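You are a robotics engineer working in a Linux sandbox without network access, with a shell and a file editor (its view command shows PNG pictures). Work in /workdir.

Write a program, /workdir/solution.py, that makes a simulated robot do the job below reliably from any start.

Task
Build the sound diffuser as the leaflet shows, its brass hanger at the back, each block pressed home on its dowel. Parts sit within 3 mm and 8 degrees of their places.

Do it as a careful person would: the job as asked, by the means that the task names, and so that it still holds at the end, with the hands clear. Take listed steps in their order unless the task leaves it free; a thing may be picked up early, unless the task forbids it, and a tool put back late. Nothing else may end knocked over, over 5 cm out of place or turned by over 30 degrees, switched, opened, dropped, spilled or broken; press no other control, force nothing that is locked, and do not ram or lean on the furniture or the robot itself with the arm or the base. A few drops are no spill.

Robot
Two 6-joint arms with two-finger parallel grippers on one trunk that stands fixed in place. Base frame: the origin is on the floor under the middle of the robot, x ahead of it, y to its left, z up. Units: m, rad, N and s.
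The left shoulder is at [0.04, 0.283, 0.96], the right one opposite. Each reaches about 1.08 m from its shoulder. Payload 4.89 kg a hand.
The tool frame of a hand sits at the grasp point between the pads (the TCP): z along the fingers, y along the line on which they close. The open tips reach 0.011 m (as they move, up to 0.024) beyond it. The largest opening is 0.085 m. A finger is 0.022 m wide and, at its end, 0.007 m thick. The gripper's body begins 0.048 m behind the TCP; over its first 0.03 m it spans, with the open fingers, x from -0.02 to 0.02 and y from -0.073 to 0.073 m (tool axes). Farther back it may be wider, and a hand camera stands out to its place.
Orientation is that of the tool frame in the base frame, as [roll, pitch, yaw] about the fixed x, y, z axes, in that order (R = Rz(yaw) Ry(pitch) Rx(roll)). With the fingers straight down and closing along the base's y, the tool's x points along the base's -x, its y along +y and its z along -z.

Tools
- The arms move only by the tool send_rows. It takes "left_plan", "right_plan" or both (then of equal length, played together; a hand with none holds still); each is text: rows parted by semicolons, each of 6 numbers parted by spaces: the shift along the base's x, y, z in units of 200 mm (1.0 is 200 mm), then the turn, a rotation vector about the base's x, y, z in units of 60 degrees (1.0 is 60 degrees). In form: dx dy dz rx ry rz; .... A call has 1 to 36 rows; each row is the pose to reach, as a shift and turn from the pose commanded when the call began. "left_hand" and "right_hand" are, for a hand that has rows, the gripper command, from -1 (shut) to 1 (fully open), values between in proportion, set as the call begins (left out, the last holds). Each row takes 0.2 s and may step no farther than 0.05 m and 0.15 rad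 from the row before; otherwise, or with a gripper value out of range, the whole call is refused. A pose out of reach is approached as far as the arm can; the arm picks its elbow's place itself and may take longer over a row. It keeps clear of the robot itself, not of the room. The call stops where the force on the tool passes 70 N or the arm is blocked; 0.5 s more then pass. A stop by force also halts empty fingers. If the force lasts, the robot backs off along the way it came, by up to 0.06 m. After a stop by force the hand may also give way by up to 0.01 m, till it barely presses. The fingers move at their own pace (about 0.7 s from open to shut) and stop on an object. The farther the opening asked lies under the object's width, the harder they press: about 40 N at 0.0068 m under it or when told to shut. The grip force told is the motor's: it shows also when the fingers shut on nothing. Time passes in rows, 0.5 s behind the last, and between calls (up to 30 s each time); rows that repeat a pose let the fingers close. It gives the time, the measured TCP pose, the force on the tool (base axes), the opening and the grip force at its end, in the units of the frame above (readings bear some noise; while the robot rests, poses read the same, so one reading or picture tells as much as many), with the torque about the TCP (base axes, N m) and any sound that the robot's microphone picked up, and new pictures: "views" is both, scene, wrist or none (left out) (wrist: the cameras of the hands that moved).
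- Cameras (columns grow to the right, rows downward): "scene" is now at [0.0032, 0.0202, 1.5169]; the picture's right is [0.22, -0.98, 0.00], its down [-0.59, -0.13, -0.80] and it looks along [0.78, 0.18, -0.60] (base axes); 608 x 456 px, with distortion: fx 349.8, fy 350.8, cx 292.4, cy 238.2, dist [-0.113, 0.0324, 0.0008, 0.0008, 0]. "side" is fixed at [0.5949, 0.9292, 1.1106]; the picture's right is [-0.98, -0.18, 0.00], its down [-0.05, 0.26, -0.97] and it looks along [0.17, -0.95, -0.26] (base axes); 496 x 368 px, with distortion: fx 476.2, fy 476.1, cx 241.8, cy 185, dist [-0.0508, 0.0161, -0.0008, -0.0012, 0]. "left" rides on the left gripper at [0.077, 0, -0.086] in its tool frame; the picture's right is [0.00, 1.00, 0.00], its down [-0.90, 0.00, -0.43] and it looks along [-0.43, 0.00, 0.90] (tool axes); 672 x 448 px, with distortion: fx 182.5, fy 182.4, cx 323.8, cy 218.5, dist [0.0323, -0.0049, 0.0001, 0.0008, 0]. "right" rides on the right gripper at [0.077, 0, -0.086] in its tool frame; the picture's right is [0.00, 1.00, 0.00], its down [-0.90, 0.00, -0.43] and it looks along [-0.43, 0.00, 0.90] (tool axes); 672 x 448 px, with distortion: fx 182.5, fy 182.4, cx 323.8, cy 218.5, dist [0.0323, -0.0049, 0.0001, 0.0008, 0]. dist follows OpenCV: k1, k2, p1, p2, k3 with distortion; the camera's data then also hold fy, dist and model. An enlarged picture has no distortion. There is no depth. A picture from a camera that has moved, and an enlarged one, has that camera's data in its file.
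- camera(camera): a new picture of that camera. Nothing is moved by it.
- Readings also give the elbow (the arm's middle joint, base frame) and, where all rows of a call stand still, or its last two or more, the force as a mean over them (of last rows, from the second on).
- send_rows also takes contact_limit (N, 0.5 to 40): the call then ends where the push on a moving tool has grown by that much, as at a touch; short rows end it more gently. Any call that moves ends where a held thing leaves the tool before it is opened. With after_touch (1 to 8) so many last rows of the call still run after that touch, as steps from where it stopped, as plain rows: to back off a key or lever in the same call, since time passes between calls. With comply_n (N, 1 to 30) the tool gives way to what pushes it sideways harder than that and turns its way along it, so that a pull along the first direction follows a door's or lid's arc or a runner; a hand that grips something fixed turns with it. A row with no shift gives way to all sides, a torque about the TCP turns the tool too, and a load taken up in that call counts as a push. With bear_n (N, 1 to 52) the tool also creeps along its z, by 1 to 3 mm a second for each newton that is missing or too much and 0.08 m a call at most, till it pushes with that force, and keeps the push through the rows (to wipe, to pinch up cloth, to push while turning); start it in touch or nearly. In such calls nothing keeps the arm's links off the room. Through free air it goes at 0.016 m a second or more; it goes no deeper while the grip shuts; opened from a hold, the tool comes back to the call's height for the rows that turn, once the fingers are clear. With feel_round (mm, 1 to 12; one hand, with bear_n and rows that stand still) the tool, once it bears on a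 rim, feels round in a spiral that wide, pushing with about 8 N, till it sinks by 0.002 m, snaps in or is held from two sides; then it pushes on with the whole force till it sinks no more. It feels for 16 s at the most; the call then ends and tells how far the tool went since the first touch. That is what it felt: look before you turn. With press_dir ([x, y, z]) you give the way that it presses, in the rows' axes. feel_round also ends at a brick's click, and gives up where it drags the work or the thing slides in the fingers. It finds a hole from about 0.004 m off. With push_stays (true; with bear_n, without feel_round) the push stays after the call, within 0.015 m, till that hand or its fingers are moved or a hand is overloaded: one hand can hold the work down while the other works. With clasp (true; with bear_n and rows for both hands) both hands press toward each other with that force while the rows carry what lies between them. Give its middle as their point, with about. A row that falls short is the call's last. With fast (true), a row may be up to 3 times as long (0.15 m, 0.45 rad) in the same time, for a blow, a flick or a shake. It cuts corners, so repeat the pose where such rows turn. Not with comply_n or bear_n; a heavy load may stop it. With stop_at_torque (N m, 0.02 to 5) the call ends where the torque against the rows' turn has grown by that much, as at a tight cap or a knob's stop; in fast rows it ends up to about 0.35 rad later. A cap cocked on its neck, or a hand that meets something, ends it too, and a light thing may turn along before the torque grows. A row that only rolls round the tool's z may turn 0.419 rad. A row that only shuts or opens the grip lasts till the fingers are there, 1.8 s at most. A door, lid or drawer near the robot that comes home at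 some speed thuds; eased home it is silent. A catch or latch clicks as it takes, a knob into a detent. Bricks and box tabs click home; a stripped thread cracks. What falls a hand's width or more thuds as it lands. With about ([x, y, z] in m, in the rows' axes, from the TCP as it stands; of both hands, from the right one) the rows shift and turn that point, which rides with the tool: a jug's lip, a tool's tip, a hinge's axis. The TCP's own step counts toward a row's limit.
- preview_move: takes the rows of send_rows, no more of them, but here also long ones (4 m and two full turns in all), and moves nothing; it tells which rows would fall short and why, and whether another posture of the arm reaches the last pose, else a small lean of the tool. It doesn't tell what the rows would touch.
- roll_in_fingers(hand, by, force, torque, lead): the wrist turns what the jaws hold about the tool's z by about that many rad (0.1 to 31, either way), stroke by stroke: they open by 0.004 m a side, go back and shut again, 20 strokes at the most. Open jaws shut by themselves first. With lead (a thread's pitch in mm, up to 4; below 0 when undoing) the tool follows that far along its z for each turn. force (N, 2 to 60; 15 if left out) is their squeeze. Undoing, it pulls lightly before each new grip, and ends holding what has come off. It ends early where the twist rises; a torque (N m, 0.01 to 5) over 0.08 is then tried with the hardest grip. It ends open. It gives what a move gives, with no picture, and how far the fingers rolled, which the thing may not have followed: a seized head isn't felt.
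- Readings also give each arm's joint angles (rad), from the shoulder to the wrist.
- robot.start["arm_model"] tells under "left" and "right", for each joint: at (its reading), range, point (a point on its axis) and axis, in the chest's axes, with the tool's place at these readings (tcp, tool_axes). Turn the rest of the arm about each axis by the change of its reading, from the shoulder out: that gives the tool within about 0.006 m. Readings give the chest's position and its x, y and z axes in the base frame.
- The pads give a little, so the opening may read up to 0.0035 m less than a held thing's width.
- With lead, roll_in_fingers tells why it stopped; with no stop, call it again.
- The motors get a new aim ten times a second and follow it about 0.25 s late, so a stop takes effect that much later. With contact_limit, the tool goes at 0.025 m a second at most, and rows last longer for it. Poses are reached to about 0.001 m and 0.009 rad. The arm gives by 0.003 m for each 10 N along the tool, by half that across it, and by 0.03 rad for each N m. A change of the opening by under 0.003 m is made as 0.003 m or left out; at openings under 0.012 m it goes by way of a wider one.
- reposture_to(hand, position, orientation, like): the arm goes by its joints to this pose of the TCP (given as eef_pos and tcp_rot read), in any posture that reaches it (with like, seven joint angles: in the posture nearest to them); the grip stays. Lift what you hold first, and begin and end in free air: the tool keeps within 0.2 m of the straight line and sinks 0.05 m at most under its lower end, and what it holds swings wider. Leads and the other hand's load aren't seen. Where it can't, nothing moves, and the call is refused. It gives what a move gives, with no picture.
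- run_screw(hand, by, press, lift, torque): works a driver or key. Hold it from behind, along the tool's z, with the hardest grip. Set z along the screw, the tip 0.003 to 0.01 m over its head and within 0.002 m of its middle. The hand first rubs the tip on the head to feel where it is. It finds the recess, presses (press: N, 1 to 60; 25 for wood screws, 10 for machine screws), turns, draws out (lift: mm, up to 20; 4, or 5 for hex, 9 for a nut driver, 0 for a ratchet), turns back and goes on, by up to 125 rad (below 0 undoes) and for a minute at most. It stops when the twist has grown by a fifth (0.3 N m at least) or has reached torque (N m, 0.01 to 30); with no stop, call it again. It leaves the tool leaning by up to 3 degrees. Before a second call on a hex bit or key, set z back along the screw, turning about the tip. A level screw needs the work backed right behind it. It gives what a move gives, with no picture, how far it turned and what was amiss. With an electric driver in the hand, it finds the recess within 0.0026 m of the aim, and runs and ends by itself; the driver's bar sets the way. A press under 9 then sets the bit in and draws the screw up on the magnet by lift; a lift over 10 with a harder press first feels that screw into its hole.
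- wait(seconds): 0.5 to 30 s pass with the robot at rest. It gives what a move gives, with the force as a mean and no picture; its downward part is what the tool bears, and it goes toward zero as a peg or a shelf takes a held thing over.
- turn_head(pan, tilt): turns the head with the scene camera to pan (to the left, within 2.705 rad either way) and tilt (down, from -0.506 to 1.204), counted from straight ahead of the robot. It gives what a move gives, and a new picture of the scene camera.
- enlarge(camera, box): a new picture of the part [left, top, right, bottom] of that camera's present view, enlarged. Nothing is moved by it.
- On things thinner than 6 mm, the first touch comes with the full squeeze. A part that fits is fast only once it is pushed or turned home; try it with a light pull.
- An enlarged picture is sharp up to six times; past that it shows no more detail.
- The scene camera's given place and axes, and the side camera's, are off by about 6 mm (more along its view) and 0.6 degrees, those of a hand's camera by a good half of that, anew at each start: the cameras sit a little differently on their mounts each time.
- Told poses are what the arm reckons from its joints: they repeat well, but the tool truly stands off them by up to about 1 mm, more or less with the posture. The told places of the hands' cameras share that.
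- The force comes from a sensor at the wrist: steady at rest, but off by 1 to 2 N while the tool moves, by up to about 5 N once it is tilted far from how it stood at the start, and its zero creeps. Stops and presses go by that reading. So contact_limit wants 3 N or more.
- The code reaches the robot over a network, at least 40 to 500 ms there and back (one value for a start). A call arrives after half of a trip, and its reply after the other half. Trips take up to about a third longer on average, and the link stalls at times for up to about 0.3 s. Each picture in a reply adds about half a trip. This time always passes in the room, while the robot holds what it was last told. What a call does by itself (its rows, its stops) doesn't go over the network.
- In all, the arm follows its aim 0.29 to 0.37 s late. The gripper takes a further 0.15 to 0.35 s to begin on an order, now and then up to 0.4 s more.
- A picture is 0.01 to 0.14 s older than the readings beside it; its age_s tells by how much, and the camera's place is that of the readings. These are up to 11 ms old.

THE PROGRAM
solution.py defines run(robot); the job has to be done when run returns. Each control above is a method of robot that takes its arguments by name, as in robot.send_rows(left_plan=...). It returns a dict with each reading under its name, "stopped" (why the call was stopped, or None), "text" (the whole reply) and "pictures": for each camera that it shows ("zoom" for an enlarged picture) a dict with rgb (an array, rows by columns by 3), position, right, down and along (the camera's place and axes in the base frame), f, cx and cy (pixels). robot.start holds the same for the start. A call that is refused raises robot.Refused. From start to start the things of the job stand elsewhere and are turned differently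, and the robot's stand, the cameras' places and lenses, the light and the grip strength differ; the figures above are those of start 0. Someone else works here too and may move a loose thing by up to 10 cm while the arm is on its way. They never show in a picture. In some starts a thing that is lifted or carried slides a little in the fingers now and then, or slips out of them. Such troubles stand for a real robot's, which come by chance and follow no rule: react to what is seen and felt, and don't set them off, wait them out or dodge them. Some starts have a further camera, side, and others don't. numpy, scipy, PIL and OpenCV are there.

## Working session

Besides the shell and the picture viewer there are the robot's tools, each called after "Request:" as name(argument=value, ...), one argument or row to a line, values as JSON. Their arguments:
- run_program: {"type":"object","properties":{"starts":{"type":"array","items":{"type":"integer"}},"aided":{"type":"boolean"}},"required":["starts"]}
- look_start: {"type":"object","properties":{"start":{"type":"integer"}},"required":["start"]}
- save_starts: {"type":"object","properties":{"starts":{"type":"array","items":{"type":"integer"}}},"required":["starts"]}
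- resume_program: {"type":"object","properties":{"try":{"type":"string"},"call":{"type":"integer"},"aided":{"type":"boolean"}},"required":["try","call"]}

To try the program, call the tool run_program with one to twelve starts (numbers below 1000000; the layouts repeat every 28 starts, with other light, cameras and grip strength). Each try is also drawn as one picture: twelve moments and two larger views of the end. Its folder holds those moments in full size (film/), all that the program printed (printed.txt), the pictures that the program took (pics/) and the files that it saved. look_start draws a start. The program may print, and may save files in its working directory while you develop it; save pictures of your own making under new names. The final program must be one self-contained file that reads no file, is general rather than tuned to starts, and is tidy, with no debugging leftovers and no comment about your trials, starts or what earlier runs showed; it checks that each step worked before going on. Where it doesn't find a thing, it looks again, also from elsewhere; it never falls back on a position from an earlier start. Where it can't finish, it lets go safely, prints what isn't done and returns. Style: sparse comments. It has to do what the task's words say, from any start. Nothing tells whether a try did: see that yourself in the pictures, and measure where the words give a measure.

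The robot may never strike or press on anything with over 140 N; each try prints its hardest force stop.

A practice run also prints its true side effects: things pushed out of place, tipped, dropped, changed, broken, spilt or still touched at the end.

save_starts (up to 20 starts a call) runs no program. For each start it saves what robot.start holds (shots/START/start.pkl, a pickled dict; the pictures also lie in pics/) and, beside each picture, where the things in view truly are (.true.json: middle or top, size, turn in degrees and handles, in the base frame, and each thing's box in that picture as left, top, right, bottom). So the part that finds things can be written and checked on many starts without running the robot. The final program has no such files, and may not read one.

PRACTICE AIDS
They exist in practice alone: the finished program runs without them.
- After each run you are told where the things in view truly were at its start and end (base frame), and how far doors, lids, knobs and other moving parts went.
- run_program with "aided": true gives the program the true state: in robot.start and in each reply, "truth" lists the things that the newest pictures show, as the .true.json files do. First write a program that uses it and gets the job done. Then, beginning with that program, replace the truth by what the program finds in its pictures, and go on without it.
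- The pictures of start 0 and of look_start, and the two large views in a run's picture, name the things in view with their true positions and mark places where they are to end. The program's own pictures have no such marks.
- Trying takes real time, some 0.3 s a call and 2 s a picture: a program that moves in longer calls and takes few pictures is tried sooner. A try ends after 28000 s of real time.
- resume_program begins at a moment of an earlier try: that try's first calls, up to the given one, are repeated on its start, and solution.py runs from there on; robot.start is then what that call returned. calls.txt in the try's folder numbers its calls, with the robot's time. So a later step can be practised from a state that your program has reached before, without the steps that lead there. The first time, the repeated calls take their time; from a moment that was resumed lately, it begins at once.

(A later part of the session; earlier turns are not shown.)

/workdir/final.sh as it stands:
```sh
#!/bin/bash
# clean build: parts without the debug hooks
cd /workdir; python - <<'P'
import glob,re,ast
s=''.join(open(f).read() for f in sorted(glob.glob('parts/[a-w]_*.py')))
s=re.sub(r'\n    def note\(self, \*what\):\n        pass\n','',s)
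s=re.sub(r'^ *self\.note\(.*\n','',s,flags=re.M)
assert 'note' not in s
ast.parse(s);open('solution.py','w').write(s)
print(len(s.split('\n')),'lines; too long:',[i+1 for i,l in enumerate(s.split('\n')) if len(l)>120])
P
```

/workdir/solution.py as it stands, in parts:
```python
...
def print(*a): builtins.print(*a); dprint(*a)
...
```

Request:
run_program(
  starts=[1001,2011,3003,4004,5013,6022,7031,8040,9049,10058,11068,12077],
)

```text
start 1001: the program ran to its end; ended at 606 s after 278 calls; force stops 0; side effects: none; picture: runs/020_start1001/film.png
truly, at the start (base frame, m): diffuser block middle [0.745, 0.026, 0.77], turned -180.0 degrees; diffuser block middle [0.921, -0.075, 0.799], turned -92.0 degrees; diffuser block middle [0.783, 0.1, 0.769], turned -90.0 degrees; diffuser block middle [0.859, -0.082, 0.773], turned 84.0 degrees; diffuser block middle [0.708, -0.101, 0.764], turned -12.0 degrees; diffuser block middle [0.852, -0.215, 0.789], turned -89.0 degrees; diffuser block middle [0.741, 0.406, 0.765], turned -85.0 degrees; diffuser block middle [0.909, 0.288, 0.773], turned 63.0 degrees; diffuser block middle [0.798, 0.326, 0.773], turned 92.0 degrees; diffuser block middle [0.94, 0.391, 0.773], turned 7.0 degrees; diffuser block middle [0.783, 0.24, 0.769], turned -90.0 degrees; diffuser block middle [0.852, -0.158, 0.773], turned -43.0 degrees; diffuser block middle [0.783, -0.11, 0.779], turned -93.0 degrees; diffuser block middle [0.707, 0.241, 0.76], turned 68.0 degrees; diffuser block middle [0.852, 0.345, 0.789], turned -91.0 degrees; diffuser block middle [0.979, -0.102, 0.773], turned -116.0 degrees
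truly, at the end (base frame, m): diffuser block middle [0.921, 0.06, 0.797], turned -180.0 degrees; diffuser block middle [1.001, 0.18, 0.817], turned -90.0 degrees; diffuser block middle [0.921, 0.14, 0.787], turned -90.0 degrees; diffuser block middle [0.921, 0.18, 0.807], turned -180.0 degrees; diffuser block middle [0.961, 0.1, 0.797], turned -180.0 degrees; diffuser block middle [0.961, 0.02, 0.807], turned -90.0 degrees; diffuser block middle [0.881, 0.1, 0.787], turned -90.0 degrees; diffuser block middle [0.881, 0.14, 0.817], turned 180.0 degrees; diffuser block middle [0.881, 0.02, 0.797], turned 180.0 degrees; diffuser block middle [0.921, 0.1, 0.817], turned -180.0 degrees; diffuser block middle [0.961, 0.18, 0.787], turned 0.0 degrees; diffuser block middle [0.881, 0.06, 0.807], turned 180.0 degrees; diffuser block middle [1.001, 0.14, 0.797], turned -90.0 degrees; diffuser block middle [0.961, 0.06, 0.787], turned 0.0 degrees; diffuser block middle [0.961, 0.14, 0.807], turned 0.0 degrees; diffuser block middle [1.001, 0.06, 0.817], turned -180.0 degrees
Done: all blocks are pressed home.
clock 605.8 cpu 41.48638459

start 2011: the program ran to its end; ended at 603 s after 285 calls; force stops 0; side effects: none; picture: runs/020_start2011/film.png
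truly, at the start (base frame, m): diffuser block middle [0.689, -0.075, 0.769], turned -180.0 degrees; diffuser block middle [0.907, -0.153, 0.773], turned 165.0 degrees; diffuser block middle [0.733, 0.0, 0.769], turned -90.0 degrees; diffuser block middle [0.799, -0.152, 0.773], turned 157.0 degrees; diffuser block middle [0.697, -0.15, 0.77], turned -180.0 degrees; diffuser block middle [0.802, -0.315, 0.789], turned -89.0 degrees; diffuser block middle [0.672, 0.333, 0.76], turned 122.0 degrees; diffuser block middle [0.883, 0.167, 0.773], turned 145.0 degrees; diffuser block middle [0.802, 0.175, 0.779], turned -87.0 degrees; diffuser block middle [0.875, 0.23, 0.773], turned 134.0 degrees; diffuser block middle [0.729, 0.109, 0.769], turned -17.0 degrees; diffuser block middle [0.802, -0.245, 0.789], turned -92.0 degrees; diffuser block middle [0.733, -0.222, 0.773], turned -9.0 degrees; diffuser block middle [0.665, 0.181, 0.76], turned 101.0 degrees; diffuser block middle [0.802, 0.245, 0.789], turned -91.0 degrees; diffuser block middle [0.899, -0.293, 0.773], turned -36.0 degrees
truly, at the end (base frame, m): diffuser block middle [0.91, 0.0, 0.797], turned 179.0 degrees; diffuser block middle [0.95, 0.08, 0.817], turned 0.0 degrees; diffuser block middle [0.87, 0.04, 0.787], turned -90.0 degrees; diffuser block middle [0.91, 0.04, 0.807], turned 180.0 degrees; diffuser block middle [0.95, 0.04, 0.797], turned -180.0 degrees; diffuser block middle [0.91, -0.08, 0.807], turned 0.0 degrees; diffuser block middle [0.91, 0.08, 0.787], turned 0.0 degrees; diffuser block middle [0.87, -0.08, 0.817], turned -180.0 degrees; diffuser block middle [0.83, 0.08, 0.797], turned -90.0 degrees; diffuser block middle [0.95, -0.04, 0.817], turned 180.0 degrees; diffuser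 block middle [0.91, -0.04, 0.787], turned -90.0 degrees; diffuser block middle [0.95, 0.0, 0.807], turned -90.0 degrees; diffuser block middle [0.83, -0.08, 0.797], turned -180.0 degrees; diffuser block middle [0.83, 0.0, 0.787], turned 90.0 degrees; diffuser block middle [0.83, -0.04, 0.807], turned -90.0 degrees; diffuser block middle [0.83, 0.04, 0.817], turned 180.0 degrees
the fingers didn't get hold of a red block; looking again
Done: all blocks are pressed home.
clock 603.4 cpu 48.2753387

start 3003: the program ran to its end; ended at 574 s after 256 calls; force stops 0; side effects: none; picture: runs/020_start3003/film.png
truly, at the start (base frame, m): diffuser block middle [0.751, -0.085, 0.771], turned 180.0 degrees; diffuser block middle [0.921, -0.175, 0.799], turned -92.0 degrees; diffuser block middle [0.783, 0.0, 0.769], turned -90.0 degrees; diffuser block middle [0.852, -0.175, 0.789], turned -90.0 degrees; diffuser block middle [0.783, -0.14, 0.779], turned -91.0 degrees; diffuser block middle [0.854, -0.302, 0.773], turned 85.0 degrees; diffuser block middle [0.723, 0.286, 0.76], turned -84.0 degrees; diffuser block middle [0.937, 0.187, 0.773], turned -27.0 degrees; diffuser block middle [0.852, 0.175, 0.779], turned -87.0 degrees; diffuser block middle [0.938, 0.259, 0.773], turned 161.0 degrees; diffuser block middle [0.783, 0.14, 0.769], turned -90.0 degrees; diffuser block middle [0.852, -0.245, 0.789], turned -92.0 degrees; diffuser block middle [0.737, -0.197, 0.769], turned 180.0 degrees; diffuser block middle [0.71, 0.164, 0.76], turned -119.0 degrees; diffuser block middle [0.82, 0.241, 0.773], turned -135.0 degrees; diffuser block middle [0.926, -0.282, 0.773], turned -61.0 degrees
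truly, at the end (base frame, m): diffuser block middle [0.92, -0.041, 0.797], turned -180.0 degrees; diffuser block middle [0.92, -0.001, 0.817], turned -90.0 degrees; diffuser block middle [0.88, -0.001, 0.787], turned -90.0 degrees; diffuser block middle [0.96, 0.039, 0.807], turned -90.0 degrees; diffuser block middle [0.96, -0.001, 0.797], turned -91.0 degrees; diffuser block middle [0.88, -0.041, 0.807], turned 180.0 degrees; diffuser block middle [0.96, 0.079, 0.787], turned 180.0 degrees; diffuser block middle [0.92, -0.081, 0.817], turned 180.0 degrees; diffuser block middle [1.0, 0.039, 0.797], turned -90.0 degrees; diffuser block middle [1.0, -0.041, 0.817], turned 180.0 degrees; diffuser block middle [0.92, 0.039, 0.787], turned -90.0 degrees; diffuser block middle [0.96, -0.081, 0.807], turned 180.0 degrees; diffuser block middle [0.88, 0.079, 0.797], turned -180.0 degrees; diffuser block middle [1.0, -0.081, 0.787], turned 179.0 degrees; diffuser block middle [1.0, -0.001, 0.807], turned 180.0 degrees; diffuser block middle [0.88, 0.039, 0.817], turned 180.0 degrees
Done: all blocks are pressed home.
clock 573.6 cpu 38.630542188

start 4004: the program ran to its end; ended at 558 s after 249 calls; force stops 0; side effects: none; picture: runs/020_start4004/film.png
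truly, at the start (base frame, m): diffuser block middle [0.662, -0.028, 0.764], turned 132.0 degrees; diffuser block middle [0.871, -0.125, 0.799], turned -92.0 degrees; diffuser block middle [0.734, 0.032, 0.769], turned 82.0 degrees; diffuser block middle [0.802, -0.125, 0.789], turned -90.0 degrees; diffuser block middle [0.737, -0.16, 0.773], turned 93.0 degrees; diffuser block middle [0.841, -0.266, 0.773], turned -48.0 degrees; diffuser block middle [0.733, 0.33, 0.769], turned -92.0 degrees; diffuser block middle [0.871, 0.225, 0.799], turned -88.0 degrees; diffuser block middle [0.802, 0.225, 0.779], turned -87.0 degrees; diffuser block middle [0.871, 0.295, 0.799], turned -93.0 degrees; diffuser block middle [0.721, 0.194, 0.769], turned 147.0 degrees; diffuser block middle [0.802, -0.195, 0.789], turned -92.0 degrees; diffuser block middle [0.659, -0.205, 0.764], turned 129.0 degrees; diffuser block middle [0.653, 0.285, 0.76], turned 34.0 degrees; diffuser block middle [0.802, 0.295, 0.789], turned -91.0 degrees; diffuser block middle [0.871, -0.195, 0.799], turned -93.0 degrees
truly, at the end (base frame, m): diffuser block middle [0.871, 0.009, 0.797], turned -180.0 degrees; diffuser block middle [0.951, 0.009, 0.817], turned -90.0 degrees; diffuser block middle [0.951, -0.031, 0.787], turned 90.0 degrees; diffuser block middle [0.911, -0.031, 0.807], turned -90.0 degrees; diffuser block middle [0.951, 0.089, 0.797], turned 180.0 degrees; diffuser block middle [0.911, 0.089, 0.807], turned 179.0 degrees; diffuser block middle [0.831, 0.049, 0.787], turned -90.0 degrees; diffuser block middle [0.871, 0.049, 0.817], turned -90.0 degrees; diffuser block middle [0.831, 0.129, 0.797], turned -90.0 degrees; diffuser block middle [0.951, 0.129, 0.817], turned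 -90.0 degrees; diffuser block middle [0.911, 0.009, 0.787], turned 90.0 degrees; diffuser block middle [0.951, 0.049, 0.807], turned -90.0 degrees; diffuser block middle [0.911, 0.049, 0.797], turned 180.0 degrees; diffuser block middle [0.911, 0.129, 0.787], turned -90.0 degrees; diffuser block middle [0.871, 0.129, 0.807], turned -90.0 degrees; diffuser block middle [0.871, -0.031, 0.817], turned -90.0 degrees
Done: all blocks are pressed home.
clock 557.6 cpu 38.030202379

start 5013: the program ran to its end; ended at 593 s after 272 calls; force stops 0; side effects: none; picture: runs/020_start5013/film.png
truly, at the start (base frame, m): diffuser block middle [0.783, -0.02, 0.779], turned -86.0 degrees; diffuser block middle [0.921, -0.125, 0.799], turned -92.0 degrees; diffuser block middle [0.753, 0.056, 0.767], turned 7.0 degrees; diffuser block middle [0.852, -0.125, 0.789], turned -90.0 degrees; diffuser block middle [0.713, -0.053, 0.764], turned 173.0 degrees; diffuser block middle [0.852, -0.265, 0.789], turned -89.0 degrees; diffuser block middle [0.767, 0.404, 0.766], turned -93.0 degrees; diffuser block middle [0.921, 0.225, 0.799], turned -88.0 degrees; diffuser block middle [0.852, 0.225, 0.779], turned -87.0 degrees; diffuser block middle [0.921, 0.295, 0.799], turned -93.0 degrees; diffuser block middle [0.709, 0.182, 0.76], turned 166.0 degrees; diffuser block middle [0.852, -0.195, 0.789], turned -92.0 degrees; diffuser block middle [0.731, -0.154, 0.764], turned 94.0 degrees; diffuser block middle [0.736, 0.294, 0.76], turned -180.0 degrees; diffuser block middle [0.842, 0.326, 0.773], turned -58.0 degrees; diffuser block middle [0.916, -0.23, 0.773], turned 84.0 degrees
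truly, at the end (base frame, m): diffuser block middle [1.001, 0.09, 0.797], turned -90.0 degrees; diffuser block middle [0.921, -0.03, 0.817], turned -90.0 degrees; diffuser block middle [0.921, 0.09, 0.787], turned 89.0 degrees; diffuser block middle [1.001, 0.05, 0.807], turned -90.0 degrees; diffuser block middle [0.961, 0.05, 0.797], turned -180.0 degrees; diffuser block middle [0.961, -0.03, 0.807], turned 0.0 degrees; diffuser block middle [0.881, 0.05, 0.787], turned -90.0 degrees; diffuser block middle [0.881, 0.09, 0.817], turned -90.0 degrees; diffuser block middle [0.921, 0.01, 0.797], turned -90.0 degrees; diffuser block middle [0.921, 0.05, 0.817], turned -90.0 degrees; diffuser block middle [0.961, 0.01, 0.787], turned 90.0 degrees; diffuser block middle [0.921, 0.13, 0.807], turned -180.0 degrees; diffuser block middle [0.881, -0.03, 0.797], turned -180.0 degrees; diffuser block middle [0.961, 0.13, 0.787], turned 90.0 degrees; diffuser block middle [0.881, 0.01, 0.807], turned 180.0 degrees; diffuser block middle [1.001, 0.01, 0.817], turned -180.0 degrees
Done: all blocks are pressed home.
clock 592.5 cpu 41.081344969

start 6022: the program ran to its end; ended at 717 s after 289 calls; force stops 0; side effects: none; picture: runs/020_start6022/film.png
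truly, at the start (base frame, m): diffuser block middle [0.663, 0.021, 0.764], turned -158.0 degrees; diffuser block middle [0.871, -0.075, 0.799], turned -92.0 degrees; diffuser block middle [0.754, 0.086, 0.769], turned 9.0 degrees; diffuser block middle [0.799, -0.089, 0.773], turned 12.0 degrees; diffuser block middle [0.733, -0.04, 0.779], turned -91.0 degrees; diffuser block middle [0.82, -0.211, 0.773], turned 116.0 degrees; diffuser block middle [0.657, 0.466, 0.76], turned -71.0 degrees; diffuser block middle [0.884, 0.29, 0.773], turned 167.0 degrees; diffuser block middle [0.802, 0.275, 0.779], turned -87.0 degrees; diffuser block middle [0.871, 0.345, 0.799], turned -93.0 degrees; diffuser block middle [0.737, 0.293, 0.769], turned -152.0 degrees; diffuser block middle [0.802, -0.145, 0.789], turned -92.0 degrees; diffuser block middle [0.673, -0.138, 0.764], turned 115.0 degrees; diffuser block middle [0.652, 0.352, 0.76], turned 48.0 degrees; diffuser block middle [0.797, 0.388, 0.773], turned -5.0 degrees; diffuser block middle [0.871, -0.145, 0.799], turned -93.0 degrees
truly, at the end (base frame, m): diffuser block middle [0.911, 0.099, 0.797], turned 179.0 degrees; diffuser block middle [0.951, 0.059, 0.817], turned -90.0 degrees; diffuser block middle [0.911, 0.179, 0.787], turned 0.0 degrees; diffuser block middle [0.831, 0.059, 0.807], turned 180.0 degrees; diffuser block middle [0.951, 0.139, 0.797], turned -90.0 degrees; diffuser block middle [0.951, 0.099, 0.807], turned 180.0 degrees; diffuser block middle [0.831, 0.099, 0.787], turned -90.0 degrees; diffuser block middle [0.871, 0.019, 0.817], turned -180.0 degrees; diffuser block middle [0.831, 0.179, 0.797], turned -180.0 degrees; diffuser block middle [0.951, 0.179, 0.817], turned -90.0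 degrees; diffuser block middle [0.871, 0.139, 0.787], turned 180.0 degrees; diffuser block middle [0.871, 0.179, 0.807], turned -90.0 degrees; diffuser block middle [0.871, 0.059, 0.797], turned 179.0 degrees; diffuser block middle [0.911, 0.059, 0.787], turned 0.0 degrees; diffuser block middle [0.911, 0.139, 0.807], turned -180.0 degrees; diffuser block middle [0.871, 0.099, 0.817], turned -90.0 degrees
a natural block doesn't show where it was; looking again
Done: all blocks are pressed home.
clock 716.7 cpu 49.849272971

start 7031: the program ran to its end; ended at 606 s after 266 calls; force stops 0; side effects: none; picture: runs/020_start7031/film.png
truly, at the start (base frame, m): diffuser block middle [0.778, -0.093, 0.773], turned 119.0 degrees; diffuser block middle [0.921, -0.125, 0.799], turned -92.0 degrees; diffuser block middle [0.812, 0.026, 0.769], turned -150.0 degrees; diffuser block middle [0.858, -0.116, 0.773], turned 138.0 degrees; diffuser block middle [0.706, -0.114, 0.764], turned 110.0 degrees; diffuser block middle [0.893, -0.261, 0.773], turned -46.0 degrees; diffuser block middle [0.746, 0.325, 0.765], turned 7.0 degrees; diffuser block middle [0.921, 0.225, 0.799], turned -88.0 degrees; diffuser block middle [0.852, 0.225, 0.779], turned -87.0 degrees; diffuser block middle [0.921, 0.295, 0.799], turned -93.0 degrees; diffuser block middle [0.783, 0.19, 0.769], turned -90.0 degrees; diffuser block middle [0.852, -0.195, 0.789], turned -92.0 degrees; diffuser block middle [0.783, -0.16, 0.779], turned -93.0 degrees; diffuser block middle [0.717, 0.265, 0.76], turned -105.0 degrees; diffuser block middle [0.845, 0.317, 0.773], turned 104.0 degrees; diffuser block middle [0.993, -0.167, 0.773], turned 43.0 degrees
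truly, at the end (base frame, m): diffuser block middle [0.921, 0.01, 0.797], turned 180.0 degrees; diffuser block middle [0.921, -0.03, 0.817], turned -90.0 degrees; diffuser block middle [1.001, -0.031, 0.787], turned -90.0 degrees; diffuser block middle [0.881, 0.01, 0.807], turned 180.0 degrees; diffuser block middle [0.961, 0.05, 0.797], turned -180.0 degrees; diffuser block middle [0.921, 0.13, 0.807], turned -180.0 degrees; diffuser block middle [0.881, 0.05, 0.787], turned 0.0 degrees; diffuser block middle [1.001, 0.129, 0.817], turned 0.0 degrees; diffuser block middle [0.881, 0.13, 0.797], turned -90.0 degrees; diffuser block middle [0.881, 0.09, 0.817], turned -90.0 degrees; diffuser block middle [0.921, 0.09, 0.787], turned -90.0 degrees; diffuser block middle [0.961, -0.03, 0.807], turned 180.0 degrees; diffuser block middle [1.001, 0.089, 0.797], turned 0.0 degrees; diffuser block middle [0.961, 0.13, 0.787], turned -180.0 degrees; diffuser block middle [1.001, 0.049, 0.807], turned -180.0 degrees; diffuser block middle [1.001, 0.009, 0.817], turned -180.0 degrees
Done: all blocks are pressed home.
clock 605.6 cpu 41.107680435

start 8040: the program ran to its end; ended at 681 s after 285 calls; force stops 0; side effects: none; picture: runs/020_start8040/film.png
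truly, at the start (base frame, m): diffuser block middle [0.783, 0.03, 0.779], turned -86.0 degrees; diffuser block middle [0.937, -0.078, 0.773], turned 146.0 degrees; diffuser block middle [0.783, 0.1, 0.769], turned -90.0 degrees; diffuser block middle [0.852, -0.075, 0.789], turned -90.0 degrees; diffuser block middle [0.783, -0.04, 0.779], turned -91.0 degrees; diffuser block middle [0.852, -0.215, 0.789], turned -89.0 degrees; diffuser block middle [0.72, 0.477, 0.76], turned 1.0 degrees; diffuser block middle [0.921, 0.275, 0.799], turned -88.0 degrees; diffuser block middle [0.852, 0.275, 0.779], turned -87.0 degrees; diffuser block middle [0.929, 0.33, 0.773], turned 8.0 degrees; diffuser block middle [0.701, 0.174, 0.76], turned -111.0 degrees; diffuser block middle [0.89, -0.157, 0.773], turned -88.0 degrees; diffuser block middle [0.727, -0.106, 0.764], turned 50.0 degrees; diffuser block middle [0.717, 0.288, 0.76], turned 136.0 degrees; diffuser block middle [0.852, 0.345, 0.789], turned -91.0 degrees; diffuser block middle [0.959, -0.191, 0.773], turned 71.0 degrees
truly, at the end (base frame, m): diffuser block middle [1.001, 0.139, 0.797], turned -90.0 degrees; diffuser block middle [1.001, 0.059, 0.817], turned 180.0 degrees; diffuser block middle [0.881, 0.099, 0.787], turned -90.0 degrees; diffuser block middle [1.001, 0.099, 0.807], turned -90.0 degrees; diffuser block middle [0.961, 0.099, 0.797], turned -90.0 degrees; diffuser block middle [0.921, 0.179, 0.807], turned 0.0 degrees; diffuser block middle [0.961, 0.059, 0.787], turned -90.0 degrees; diffuser block middle [1.001, 0.179, 0.817], turned -90.0 degrees; diffuser block middle [0.881, 0.179, 0.797], turned -90.0 degrees; diffuser block middle [0.881, 0.139, 0.817], turned 180.0 degrees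; diffuser block middle [1.001, 0.019, 0.787], turned 180.0 degrees; diffuser block middle [0.881, 0.059, 0.807], turned 179.0 degrees; diffuser block middle [0.881, 0.019, 0.797], turned -180.0 degrees; diffuser block middle [0.921, 0.139, 0.787], turned 90.0 degrees; diffuser block middle [0.961, 0.139, 0.807], turned -90.0 degrees; diffuser block middle [0.921, 0.019, 0.817], turned -180.0 degrees
Done: all blocks are pressed home.
clock 680.8 cpu 44.008215559

start 9049: the program ran to its end; ended at 639 s after 281 calls; force stops 0; side effects: none; picture: runs/020_start9049/film.png
truly, at the start (base frame, m): diffuser block middle [0.753, -0.132, 0.773], turned 121.0 degrees; diffuser block middle [0.871, -0.225, 0.799], turned -92.0 degrees; diffuser block middle [0.718, -0.016, 0.769], turned -37.0 degrees; diffuser block middle [0.802, -0.225, 0.789], turned -90.0 degrees; diffuser block middle [0.696, -0.2, 0.77], turned 180.0 degrees; diffuser block middle [0.802, -0.365, 0.789], turned -89.0 degrees; diffuser block middle [0.68, 0.221, 0.76], turned 129.0 degrees; diffuser block middle [0.871, 0.125, 0.799], turned -88.0 degrees; diffuser block middle [0.802, 0.125, 0.779], turned -87.0 degrees; diffuser block middle [0.871, 0.195, 0.799], turned -93.0 degrees; diffuser block middle [0.733, 0.09, 0.769], turned -90.0 degrees; diffuser block middle [0.82, -0.307, 0.773], turned -33.0 degrees; diffuser block middle [0.659, -0.261, 0.764], turned 165.0 degrees; diffuser block middle [0.694, 0.153, 0.765], turned 5.0 degrees; diffuser block middle [0.802, 0.195, 0.789], turned -91.0 degrees; diffuser block middle [0.879, -0.289, 0.773], turned 151.0 degrees
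truly, at the end (base frame, m): diffuser block middle [0.951, -0.011, 0.797], turned -180.0 degrees; diffuser block middle [0.871, -0.131, 0.817], turned -90.0 degrees; diffuser block middle [0.951, -0.131, 0.787], turned 0.0 degrees; diffuser block middle [0.911, -0.011, 0.807], turned -90.0 degrees; diffuser block middle [0.911, -0.051, 0.797], turned 179.0 degrees; diffuser block middle [0.911, -0.131, 0.807], turned -90.0 degrees; diffuser block middle [0.911, 0.029, 0.787], turned 90.0 degrees; diffuser block middle [0.951, 0.029, 0.817], turned -90.0 degrees; diffuser block middle [0.831, 0.029, 0.797], turned -90.0 degrees; diffuser block middle [0.871, -0.051, 0.817], turned -90.0 degrees; diffuser block middle [0.911, -0.091, 0.787], turned -90.0 degrees; diffuser block middle [0.831, -0.091, 0.807], turned 180.0 degrees; diffuser block middle [0.831, -0.131, 0.797], turned -180.0 degrees; diffuser block middle [0.871, -0.011, 0.787], turned 0.0 degrees; diffuser block middle [0.871, 0.029, 0.807], turned -180.0 degrees; diffuser block middle [0.951, -0.091, 0.817], turned 180.0 degrees
the fingers didn't get hold of a teal block; looking again
Done: all blocks are pressed home.
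clock 639.0 cpu 50.075791257

start 10058: the program ran to its end; ended at 581 s after 270 calls; force stops 0; side effects: none; picture: runs/020_start10058/film.png
truly, at the start (base frame, m): diffuser block middle [0.733, 0.03, 0.779], turned -86.0 degrees; diffuser block middle [0.893, -0.073, 0.773], turned 157.0 degrees; diffuser block middle [0.733, 0.1, 0.769], turned -90.0 degrees; diffuser block middle [0.802, -0.075, 0.789], turned -90.0 degrees; diffuser block middle [0.677, -0.033, 0.764], turned 150.0 degrees; diffuser block middle [0.849, -0.214, 0.773], turned 59.0 degrees; diffuser block middle [0.652, 0.329, 0.76], turned -72.0 degrees; diffuser block middle [0.871, 0.275, 0.799], turned -88.0 degrees; diffuser block middle [0.802, 0.275, 0.779], turned -87.0 degrees; diffuser block middle [0.871, 0.345, 0.799], turned -93.0 degrees; diffuser block middle [0.703, 0.241, 0.767], turned 71.0 degrees; diffuser block middle [0.802, -0.145, 0.789], turned -92.0 degrees; diffuser block middle [0.668, -0.104, 0.764], turned 178.0 degrees; diffuser block middle [0.742, 0.301, 0.769], turned 86.0 degrees; diffuser block middle [0.802, 0.345, 0.789], turned -91.0 degrees; diffuser block middle [0.871, -0.145, 0.799], turned -93.0 degrees
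truly, at the end (base frame, m): diffuser block middle [0.951, 0.139, 0.797], turned -90.0 degrees; diffuser block middle [0.871, 0.019, 0.817], turned 180.0 degrees; diffuser block middle [0.871, 0.139, 0.787], turned -90.0 degrees; diffuser block middle [0.951, 0.099, 0.807], turned -90.0 degrees; diffuser block middle [0.831, 0.019, 0.797], turned 180.0 degrees; diffuser block middle [0.831, 0.059, 0.807], turned -180.0 degrees; diffuser block middle [0.951, 0.019, 0.787], turned 180.0 degrees; diffuser block middle [0.831, 0.139, 0.817], turned -180.0 degrees; diffuser block middle [0.831, 0.179, 0.797], turned -90.0 degrees; diffuser block middle [0.951, 0.179, 0.817], turned -90.0 degrees; diffuser block middle [0.911, 0.059, 0.787], turned 0.0 degrees; diffuser block middle [0.871, 0.179, 0.807], turned -90.0 degrees; diffuser block middle [0.911, 0.099, 0.797], turned 180.0 degrees; diffuser block middle [0.831, 0.099, 0.787], turned 90.0 degrees; diffuser block middle [0.911, 0.139, 0.807], turned -180.0 degrees; diffuser block middle [0.951, 0.059, 0.817], turned -90.0 degrees
Done: all blocks are pressed home.
clock 581.4 cpu 40.280945469

start 11068: the program ran to its end; ended at 559 s after 258 calls; force stops 0; side effects: none; picture: runs/020_start11068/film.png
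truly, at the start (base frame, m): diffuser block middle [0.751, 0.07, 0.771], turned 180.0 degrees; diffuser block middle [0.921, -0.025, 0.799], turned -92.0 degrees; diffuser block middle [0.783, 0.15, 0.769], turned -90.0 degrees; diffuser block middle [0.852, -0.025, 0.789], turned -90.0 degrees; diffuser block middle [0.783, 0.01, 0.779], turned -91.0 degrees; diffuser block middle [0.852, -0.165, 0.789], turned -89.0 degrees; diffuser block middle [0.714, 0.446, 0.76], turned -134.0 degrees; diffuser block middle [0.921, 0.325, 0.799], turned -88.0 degrees; diffuser block middle [0.851, 0.301, 0.773], turned -86.0 degrees; diffuser block middle [0.921, 0.395, 0.799], turned -93.0 degrees; diffuser block middle [0.707, 0.248, 0.76], turned -22.0 degrees; diffuser block middle [0.905, -0.134, 0.773], turned 3.0 degrees; diffuser block middle [0.783, -0.06, 0.779], turned -93.0 degrees; diffuser block middle [0.785, 0.312, 0.769], turned 91.0 degrees; diffuser block middle [0.836, 0.386, 0.773], turned -61.0 degrees; diffuser block middle [0.995, -0.059, 0.773], turned 18.0 degrees
truly, at the end (base frame, m): diffuser block middle [0.961, 0.149, 0.797], turned -180.0 degrees; diffuser block middle [1.001, 0.109, 0.817], turned -90.0 degrees; diffuser block middle [0.921, 0.189, 0.787], turned -90.0 degrees; diffuser block middle [1.001, 0.149, 0.807], turned -90.0 degrees; diffuser block middle [0.881, 0.229, 0.797], turned -90.0 degrees; diffuser block middle [0.961, 0.069, 0.807], turned -90.0 degrees; diffuser block middle [0.961, 0.229, 0.787], turned -180.0 degrees; diffuser block middle [0.921, 0.149, 0.817], turned -90.0 degrees; diffuser block middle [1.001, 0.189, 0.797], turned 180.0 degrees; diffuser block middle [0.921, 0.069, 0.817], turned -90.0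 degrees; diffuser block middle [0.961, 0.109, 0.787], turned -89.0 degrees; diffuser block middle [0.881, 0.109, 0.807], turned -180.0 degrees; diffuser block middle [0.921, 0.109, 0.797], turned -90.0 degrees; diffuser block middle [0.881, 0.149, 0.787], turned 90.0 degrees; diffuser block middle [0.921, 0.229, 0.807], turned -179.0 degrees; diffuser block middle [0.881, 0.189, 0.817], turned -180.0 degrees
Done: all blocks are pressed home.
clock 559.4 cpu 38.181393962

start 12077: the program ran to its end; ended at 714 s after 338 calls; force stops 0; side effects: none; picture: runs/020_start12077/film.png
truly, at the start (base frame, m): diffuser block middle [0.783, -0.07, 0.779], turned -86.0 degrees; diffuser block middle [0.96, -0.172, 0.773], turned 16.0 degrees; diffuser block middle [0.81, 0.013, 0.769], turned -94.0 degrees; diffuser block middle [0.852, -0.175, 0.789], turned -90.0 degrees; diffuser block middle [0.715, -0.112, 0.764], turned -124.0 degrees; diffuser block middle [0.852, -0.315, 0.789], turned -89.0 degrees; diffuser block middle [0.701, 0.3, 0.76], turned 149.0 degrees; diffuser block middle [0.921, 0.175, 0.799], turned -88.0 degrees; diffuser block middle [0.84, 0.185, 0.773], turned 73.0 degrees; diffuser block middle [0.921, 0.245, 0.799], turned -93.0 degrees; diffuser block middle [0.795, 0.107, 0.769], turned -169.0 degrees; diffuser block middle [0.852, -0.245, 0.789], turned -92.0 degrees; diffuser block middle [0.736, -0.183, 0.769], turned 180.0 degrees; diffuser block middle [0.714, 0.104, 0.76], turned 69.0 degrees; diffuser block middle [0.852, 0.245, 0.789], turned -91.0 degrees; diffuser block middle [0.938, -0.289, 0.773], turned 169.0 degrees
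truly, at the end (base frame, m): diffuser block middle [0.92, -0.04, 0.797], turned -91.0 degrees; diffuser block middle [0.881, 0.04, 0.817], turned -180.0 degrees; diffuser block middle [0.88, 0.0, 0.787], turned -90.0 degrees; diffuser block middle [1.0, -0.001, 0.807], turned -91.0 degrees; diffuser block middle [0.96, 0.0, 0.797], turned 180.0 degrees; diffuser block middle [0.88, -0.04, 0.807], turned -90.0 degrees; diffuser block middle [0.921, 0.04, 0.787], turned 89.0 degrees; diffuser block middle [1.001, 0.079, 0.817], turned -90.0 degrees; diffuser block middle [0.881, 0.08, 0.797], turned 179.0 degrees; diffuser block middle [0.92, 0.0, 0.817], turned -90.0 degrees; diffuser block middle [1.0, -0.081, 0.787], turned 180.0 degrees; diffuser block middle [0.96, -0.08, 0.807], turned -1.0 degrees; diffuser block middle [1.001, 0.039, 0.797], turned 180.0 degrees; diffuser block middle [0.961, 0.08, 0.787], turned 0.0 degrees; diffuser block middle [0.961, 0.04, 0.807], turned -90.0 degrees; diffuser block middle [1.0, -0.041, 0.817], turned -180.0 degrees
a natural block doesn't show where it was; looking again
a move was stopped (stopped in row 13 (right hand): the held thing left the tool; the commanded pose is now the measured one); looking again
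a move was stopped (stopped in row 7 (left hand): the held thing left the tool; the commanded pose is now the measured one); looking again
Done: all blocks are pressed home.
clock 713.4 cpu 65.832168182
```

```bash
cd /workdir && rm -rf parts_020 && cp -r parts parts_020 && ./sum.sh 020 | cut -c1-170 | grep -v " known " ; for d in 019_start71 020_start2011 020_start9049; do echo "=== $d"; grep -B6 -A3 "didn't get hold" runs/$d/debug.txt | cut -c1-220; done
```

```text
== /workdir/runs/020_start1001
    #261 566.5 6 {'contact_limit': 12} left p[0.9071, 0.0197, 0.8722] F[1.6, -0.1, -2.1] o0.0381 STOP6 
Done: all blocks are pressed home.
clock 605.8 cpu 41.48638459
moves 24 regrasps 4 pick edges [0.6453, 0.6778, 0.7006] colour [0.75, 0.7693, 0.7797] held [0.6752, 0.6773, 0.7049, 0.716]
== /workdir/runs/020_start10058
  #48   89 slid 0.7958 [ 0.0013 -0.0009  0.0077] [0.0003 0.0266 0.0005]
    #137 272.7 5 {'contact_limit': 12} left p[0.8215, 0.02, 0.8325] F[1.4, 1.7, -1.1] o0.038 STOP5 
Done: all blocks are pressed home.
clock 581.4 cpu 40.280945469
moves 22 regrasps 2 pick edges [0.6135, 0.6665, 0.7127] colour [0.7778, 0.8, 0.8] held [0.3323, 0.667, 0.6973, 0.722]
== /workdir/runs/020_start11068
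Done: all blocks are pressed home.
clock 559.4 cpu 38.181393962
moves 23 regrasps 3 pick edges [0.7025, 0.7188, 0.7249] colour [0.6663, 0.8, 0.8] held [0.6535, 0.6596, 0.7246, 0.7384]
== /workdir/runs/020_start12077
a natural block doesn't show where it was; looking again
    #145 289.3 27 {} left p[0.8802, 0.3033, 0.9092] F[1.7, -0.7, -1.5] o0.048 right p[0.7992, -0.1886, 0.9] F[-0.8, 1.4, -0.9] o0.0154 stopped in row 13 (right hand): the
a move was stopped (stopped in row 13 (right hand): the held thing left the tool; the commanded pose is now the measured one); looking again
    #177 352.5 24 {} left p[0.7937, 0.0952, 0.882] F[-0.5, -1.0, -0.6] o0.0 right p[0.8809, -0.1453, 0.9092] F[1.9, 0.7, -3.4] o0.0483 stopped in row 7 (left hand): the h
a move was stopped (stopped in row 7 (left hand): the held thing left the tool; the commanded pose is now the measured one); looking again
  #204  401 slid 0.6475 [ 0.0022 -0.0004 -0.0002] [ 0.0003 -0.017   0.0006]
Done: all blocks are pressed home.
clock 713.4 cpu 65.832168182
moves 26 regrasps 3 pick edges [0.0809, 0.6702, 0.686] colour [0.698, 0.7231, 0.7391] held [0.6475, 0.6956, 0.701, 0.7031]
== /workdir/runs/020_start2011
the fingers didn't get hold of a red block; looking again
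    #122 231.7 5 {'contact_limit': 12} left p[0.8977, -0.0014, 0.8407] F[-2.9, 2.2, 1.7] o0.0379 STOP5 
    #126 238.0 5 {'contact_limit': 12} left p[0.8978, -0.0011, 0.8404] F[-1.0, 1.0, 0.0] o0.0379 STOP5 
    #211 423.2 5 {'contact_limit': 12} left p[0.8287, -0.0407, 0.861] F[-0.7, 0.6, -0.1] o0.0379 STOP5 
  #254  522 slid 0.6329 [-0.0005 -0.0008  0.0009] [ 0.001  -0.0014 -0.0008]
Done: all blocks are pressed home.
clock 603.4 cpu 48.2753387
moves 23 regrasps 2 pick edges [0.6557, 0.7149, 0.7261] colour [0.6989, 0.8, 0.8] held [0.6326, 0.708, 0.7092, 0.7122]
== /workdir/runs/020_start3003
  #252  558 slid 0.6046 [ 0.0022  0.0003 -0.0008] [-0.001   0.0029  0.0011]
Done: all blocks are pressed home.
clock 573.6 cpu 38.630542188
moves 23 regrasps 3 pick edges [0.6993, 0.7034, 0.7059] colour [0.7314, 0.8, 0.8] held [0.6045, 0.6576, 0.7076, 0.7127]
== /workdir/runs/020_start4004
  #59  116 slid 0.6289 [ 0.002  -0.0004 -0.0012] [0.0001 0.0216 0.0005]
  #91  185 slid 0.7551 [ 0.0004 -0.0006  0.0007] [ 0.0008 -0.0235 -0.0002]
Done: all blocks are pressed home.
clock 557.6 cpu 38.030202379
moves 20 regrasps 0 pick edges [0.6875, 0.7047, 0.7077] colour [0.8, 0.8, 0.8] held [0.6088, 0.6282, 0.6583, 0.6762]
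== /workdir/runs/020_start5013
    #98 195.9 5 {'contact_limit': 12} left p[0.9508, 0.0493, 0.8421] F[-0.9, -0.1, -0.5] o0.0381 STOP5 
    #132 275.5 5 {'contact_limit': 12} right p[0.8577, -0.0298, 0.833] F[0.8, -3.7, -2.0] o0.0381 STOP5 
    #165 346.9 6 {'contact_limit': 12} right p[0.9506, 0.0913, 0.8619] F[1.0, -3.7, -2.1] o0.0381 STOP6 
    #245 534.0 6 {'contact_limit': 12} left p[0.9185, 0.0504, 0.8775] F[-0.4, -0.7, -1.1] o0.0381 STOP6 
  #258  557 slid 0.6417 [ 0.0012 -0.0007 -0.0027] [-0.0011 -0.0105  0.0002]
Done: all blocks are pressed home.
clock 592.5 cpu 41.081344969
moves 23 regrasps 3 pick edges [0.6774, 0.6884, 0.7189] colour [0.529, 0.6029, 0.7604] held [0.6417, 0.677, 0.7109, 0.7138]
== /workdir/runs/020_start6022
  #89  200 slid 0.5875 [-0.      0.0004 -0.0004] [-0.0008 -0.0007  0.0003]
a natural block doesn't show where it was; looking again
    #196 474.8 5 {'contact_limit': 12} left p[0.9022, 0.0192, 0.8551] F[-1.3, 1.5, -3.2] o0.0381 STOP5 
    #210 509.0 6 {'contact_limit': 12} right p[0.8629, 0.1799, 0.8563] F[-4.0, -1.8, 2.7] o0.0381 STOP6 
    #272 669.8 6 {'contact_limit': 12} left p[0.8603, 0.0193, 0.8728] F[-1.0, 3.3, -3.7] o0.0381 STOP6 
Done: all blocks are pressed home.
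clock 716.7 cpu 49.849272971
moves 24 regrasps 3 pick edges [-0.027, 0.6668, 0.7028] colour [0.0, 0.7282, 0.8] held [0.5874, 0.673, 0.6844, 0.7234]
== /workdir/runs/020_start7031
  #57  110 slid 0.635 [ 0.0004  0.0008 -0.0013] [0.0001 0.0142 0.    ]
    #239 545.2 6 {'contact_limit': 12} left p[0.917, 0.0501, 0.8771] F[-0.6, -0.3, 1.3] o0.038 STOP6 
Done: all blocks are pressed home.
clock 605.6 cpu 41.107680435
moves 24 regrasps 4 pick edges [0.651, 0.6934, 0.7001] colour [0.8, 0.8, 0.8] held [0.635, 0.6799, 0.7068, 0.7227]
== /workdir/runs/020_start8040
    #38 83.5 3 {'contact_limit': 12} left p[0.9905, 0.0202, 0.8144] F[0.2, -1.5, -0.4] o0.038 STOP3 
  #93  196 slid 0.6354 [ 0.0021 -0.     -0.0011] [ 0.0009  0.0048 -0.0001]
  #114  246 slid 0.6032 [ 0.0011  0.0003 -0.0024] [ 0.0001  0.0066 -0.0003]
    #136 299.6 5 {'contact_limit': 12} left p[0.8602, 0.0195, 0.8192] F[-0.6, -1.8, 0.1] o0.038 STOP5 
  #139  302 slid 0.64 [ 0.0015  0.0003 -0.0019] [-0.0004  0.0031  0.0003]
  #244  569 slid 0.6081 [-0.0007 -0.0008 -0.0024] [ 0.0005  0.003  -0.0002]
  #262  613 slid 0.5851 [-0.0013 -0.0016 -0.002 ] [ 0.0001 -0.0098  0.0006]
Done: all blocks are pressed home.
clock 680.8 cpu 44.008215559
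moves 24 regrasps 4 pick edges [0.6642, 0.6839, 0.7166] colour [0.6403, 0.8, 0.8] held [0.5824, 0.6029, 0.6081, 0.6354]
== /workdir/runs/020_start9049
  #47   98 slid 0.775 [-0.0004 -0.0005  0.0047] [-0.     -0.1095 -0.0001]
  #92  193 slid 0.7663 [0.0034 0.0003 0.0013] [ 0.0002  0.0829 -0.0001]
    #166 375.2 5 {'contact_limit': 12} right p[0.9088, -0.1304, 0.8572] F[-2.6, -0.4, 2.6] o0.038 STOP5 
the fingers didn't get hold of a teal block; looking again
Done: all blocks are pressed home.
clock 639.0 cpu 50.075791257
moves 23 regrasps 2 pick edges [0.6534, 0.6886, 0.7017] colour [0.8, 0.8, 0.8] held [0.4062, 0.5074, 0.704, 0.7079]
=== 019_start71
    #116 234.6 9 {'contact_limit': 25} left p[0.9471, 0.0401, 0.819] F[-2.3, 1.8, 26.4] o0.0379 None snap
    #118 237.1 1 {'left_hand': 0.13} left p[0.9471, 0.0401, 0.819] F[-0.6, -0.1, 0.7] o0.0476 None 
#118  237 MOVE natural at [ 0.6778 -0.2655  0.7659] z[0.02 1.   0.  ] c8.2 right slot 7 cost 11.0 tw 0.0 | lean  37 head  -92 cam und -> lean  52 head   90 cam top
  #120  242 pick [0.7444] [0.875] [18.] [ 0.0011  0.0015 -0.0014] [-0.0036 -0.0112  0.0048]
    #121 245.5 4 {'contact_limit': 8} right p[0.6793, -0.2543, 0.7854] F[0.1, 0.8, 1.3] o0.048 None 
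    #122 247.4 1 {'right_hand': -1.0} right p[0.6793, -0.2542, 0.7853] F[-0.2, 1.2, 0.5] o0.0 None 
the fingers didn't get hold of a natural block; looking again
    #123 249.2 1 {'right_hand': 0.13} right p[0.6793, -0.2542, 0.7853] F[-0.3, 1.0, 0.8] o0.048 None 
  #142  277 follow [ 0.0037 -0.0007 -0.0023] 51.9307 52
  #142  277 follow [-0.0001 -0.0003  0.0005] 261.0 321
=== 020_start2011
    #30 52.4 1 {'right_hand': 0.13} right p[0.8508, 0.0191, 0.8276] F[0.2, 0.0, -2.6] o0.0485 None 
  #30   52 settled [ 0.8911 -0.0015  0.7723] 0.7721 [-0.0024 -0.0036  0.0094 -0.0002 -0.0012  0.0001] [ 0.0012  0.0046  0.0082 -0.0027 -0.0003 -0.0054] [ 0.0015  0.0024 -0.0023 -0.0055  0.0035  0.0005]
#30   52 MOVE red at [0.657  0.0974 0.7611] z[ 0.01 -0.    1.  ] c10.0 right slot 4 cost 4.3 tw 0.0 | lean  15 head   62 cam und -> lean  15 head    0 cam und
  #32   59 pick [0.7969] [0.8889] [21.] [ 0.0009  0.002  -0.0011] [ 0.0026 -0.0099 -0.0014]
    #33 61.7 4 {'contact_limit': 8} right p[0.6568, 0.0985, 0.7841] F[0.0, -0.8, 0.0] o0.0485 None 
    #34 63.4 1 {'right_hand': -1.0} right p[0.6567, 0.0985, 0.7839] F[0.2, -0.7, -0.1] o0.0 None 
the fingers didn't get hold of a red block; looking again
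    #35 64.8 1 {'right_hand': 0.13} right p[0.6567, 0.0985, 0.7839] F[-0.2, -1.0, 0.1] o0.048 None 
  #54   90 follow [ 0.0012  0.0001 -0.0013] 33.0 33
  #54   90 follow [-0.0003  0.      0.0002] 213.2727 234
=== 020_start9049
    #171 384.9 9 {'contact_limit': 25} right p[0.9081, -0.1303, 0.8457] F[-1.2, 0.3, 3.9] o0.038 stopped in row 9 (right hand): the force on the tool changed by as much as was asked; the commanded pose now lies on the ro
    #172 386.4 1 {'right_hand': 0.13} right p[0.9082, -0.1304, 0.8445] F[0.4, 0.7, 0.1] o0.0476 None 
#172  386 MOVE teal at [0.8029 0.193  0.7898] z[-0. -0.  1.] c11.1 left slot 10 cost 3.6 tw 0.0 | lean  30 head   -0 cam und -> lean  30 head   -0 cam und
  #174  392 pick [0.8134] [0.8889] [21.] [ 0.0011 -0.0003 -0.0011] [-0.0095  0.0085 -0.0175]
    #175 395.8 4 {'contact_limit': 8} left p[0.7985, 0.1932, 0.8267] F[-0.3, 0.2, 0.5] o0.0476 None 
    #176 397.5 1 {'left_hand': -1.0} left p[0.7984, 0.1932, 0.8266] F[-0.4, 0.3, 0.9] o0.0 None 
the fingers didn't get hold of a teal block; looking again
    #177 399.2 1 {'left_hand': 0.13} left p[0.7984, 0.1932, 0.8266] F[-0.2, 0.1, 0.4] o0.0484 None 
  #196  428 follow [-0.0078  0.001   0.0062] 54.0 57
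  #196  428 follow [ 0.0008 -0.0003 -0.    ] 326.541 393
```

```bash
cd /workdir && ./final.sh && cp solution.py exp/final_021.py && grep -nE "open\(|pickle|truth|note|debug|print\(" solution.py && tail -48 solution.py && python -c "
import solution" && rm -rf __pycache__; python -c "
print([(s,s%28) for s in (140010,210011,280012,350013,420014,490015,560016,630017,700018,770019,840020,910022)])"; rm -f runs/019_*/log.pkl
```

```text
1780 lines; too long: []
1751:                print(f"{trouble}; looking again")
1758:            print("Not done: no block is placed.")
1764:                print(trouble)
1768:            print(f"Not done: {missing} blocks aren't placed, {unpressed} weren't heard to snap home.")
1770:            print("Done: all blocks are pressed home.")
1778:        print(f"Stopping: {trouble}")
    def free_hands(self):
        for hand in self.hands:
            if self.holds(hand):
                self.put_down(hand, self.bench.refuge(hand))
            elif hand.held or hand.opening < WIDTH:
                self.release(hand)

    def build(self):
        self.set_up()
        in_trouble, idle = False, 0
        while self.bench.open_slots() and idle < 24:
            left = len(self.bench.open_slots())
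            try:
                if in_trouble:
                    self.free_hands()
                    self.take_stock()
                in_trouble = False
                self.step(min(self.bench.plan[self.bench.open_slots()]), SLACKS[idle // 8:])
            except Trouble as trouble:
                print(f"{trouble}; looking again")
                in_trouble, idle = True, idle + 1
            idle = idle + 1 if len(self.bench.open_slots()) == left else 0

    def finish(self):
        """Lets go, takes the hands clear and says what isn't done."""
        if self.bench is None:
            print("Not done: no block is placed.")
            return
        for action in (self.free_hands, self.free_hands, self.park):
            try:
                action()
            except Exception as trouble:
                print(trouble)
        placed = self.bench.placed()
        missing, unpressed = len(DOWELS) - len(placed), sum(not block.home for block in placed)
        if missing or unpressed:
            print(f"Not done: {missing} blocks aren't placed, {unpressed} weren't heard to snap home.")
        else:
            print("Done: all blocks are pressed home.")


def run(robot):
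    builder = Builder(robot)
    try:
        builder.build()
    except Exception as trouble:
        print(f"Stopping: {trouble}")
    builder.finish()
[(140010, 10), (210011, 11), (280012, 12), (350013, 13), (420014, 14), (490015, 15), (560016, 16), (630017, 17), (700018, 18), (770019, 19), (840020, 20), (910022, 22)]
```

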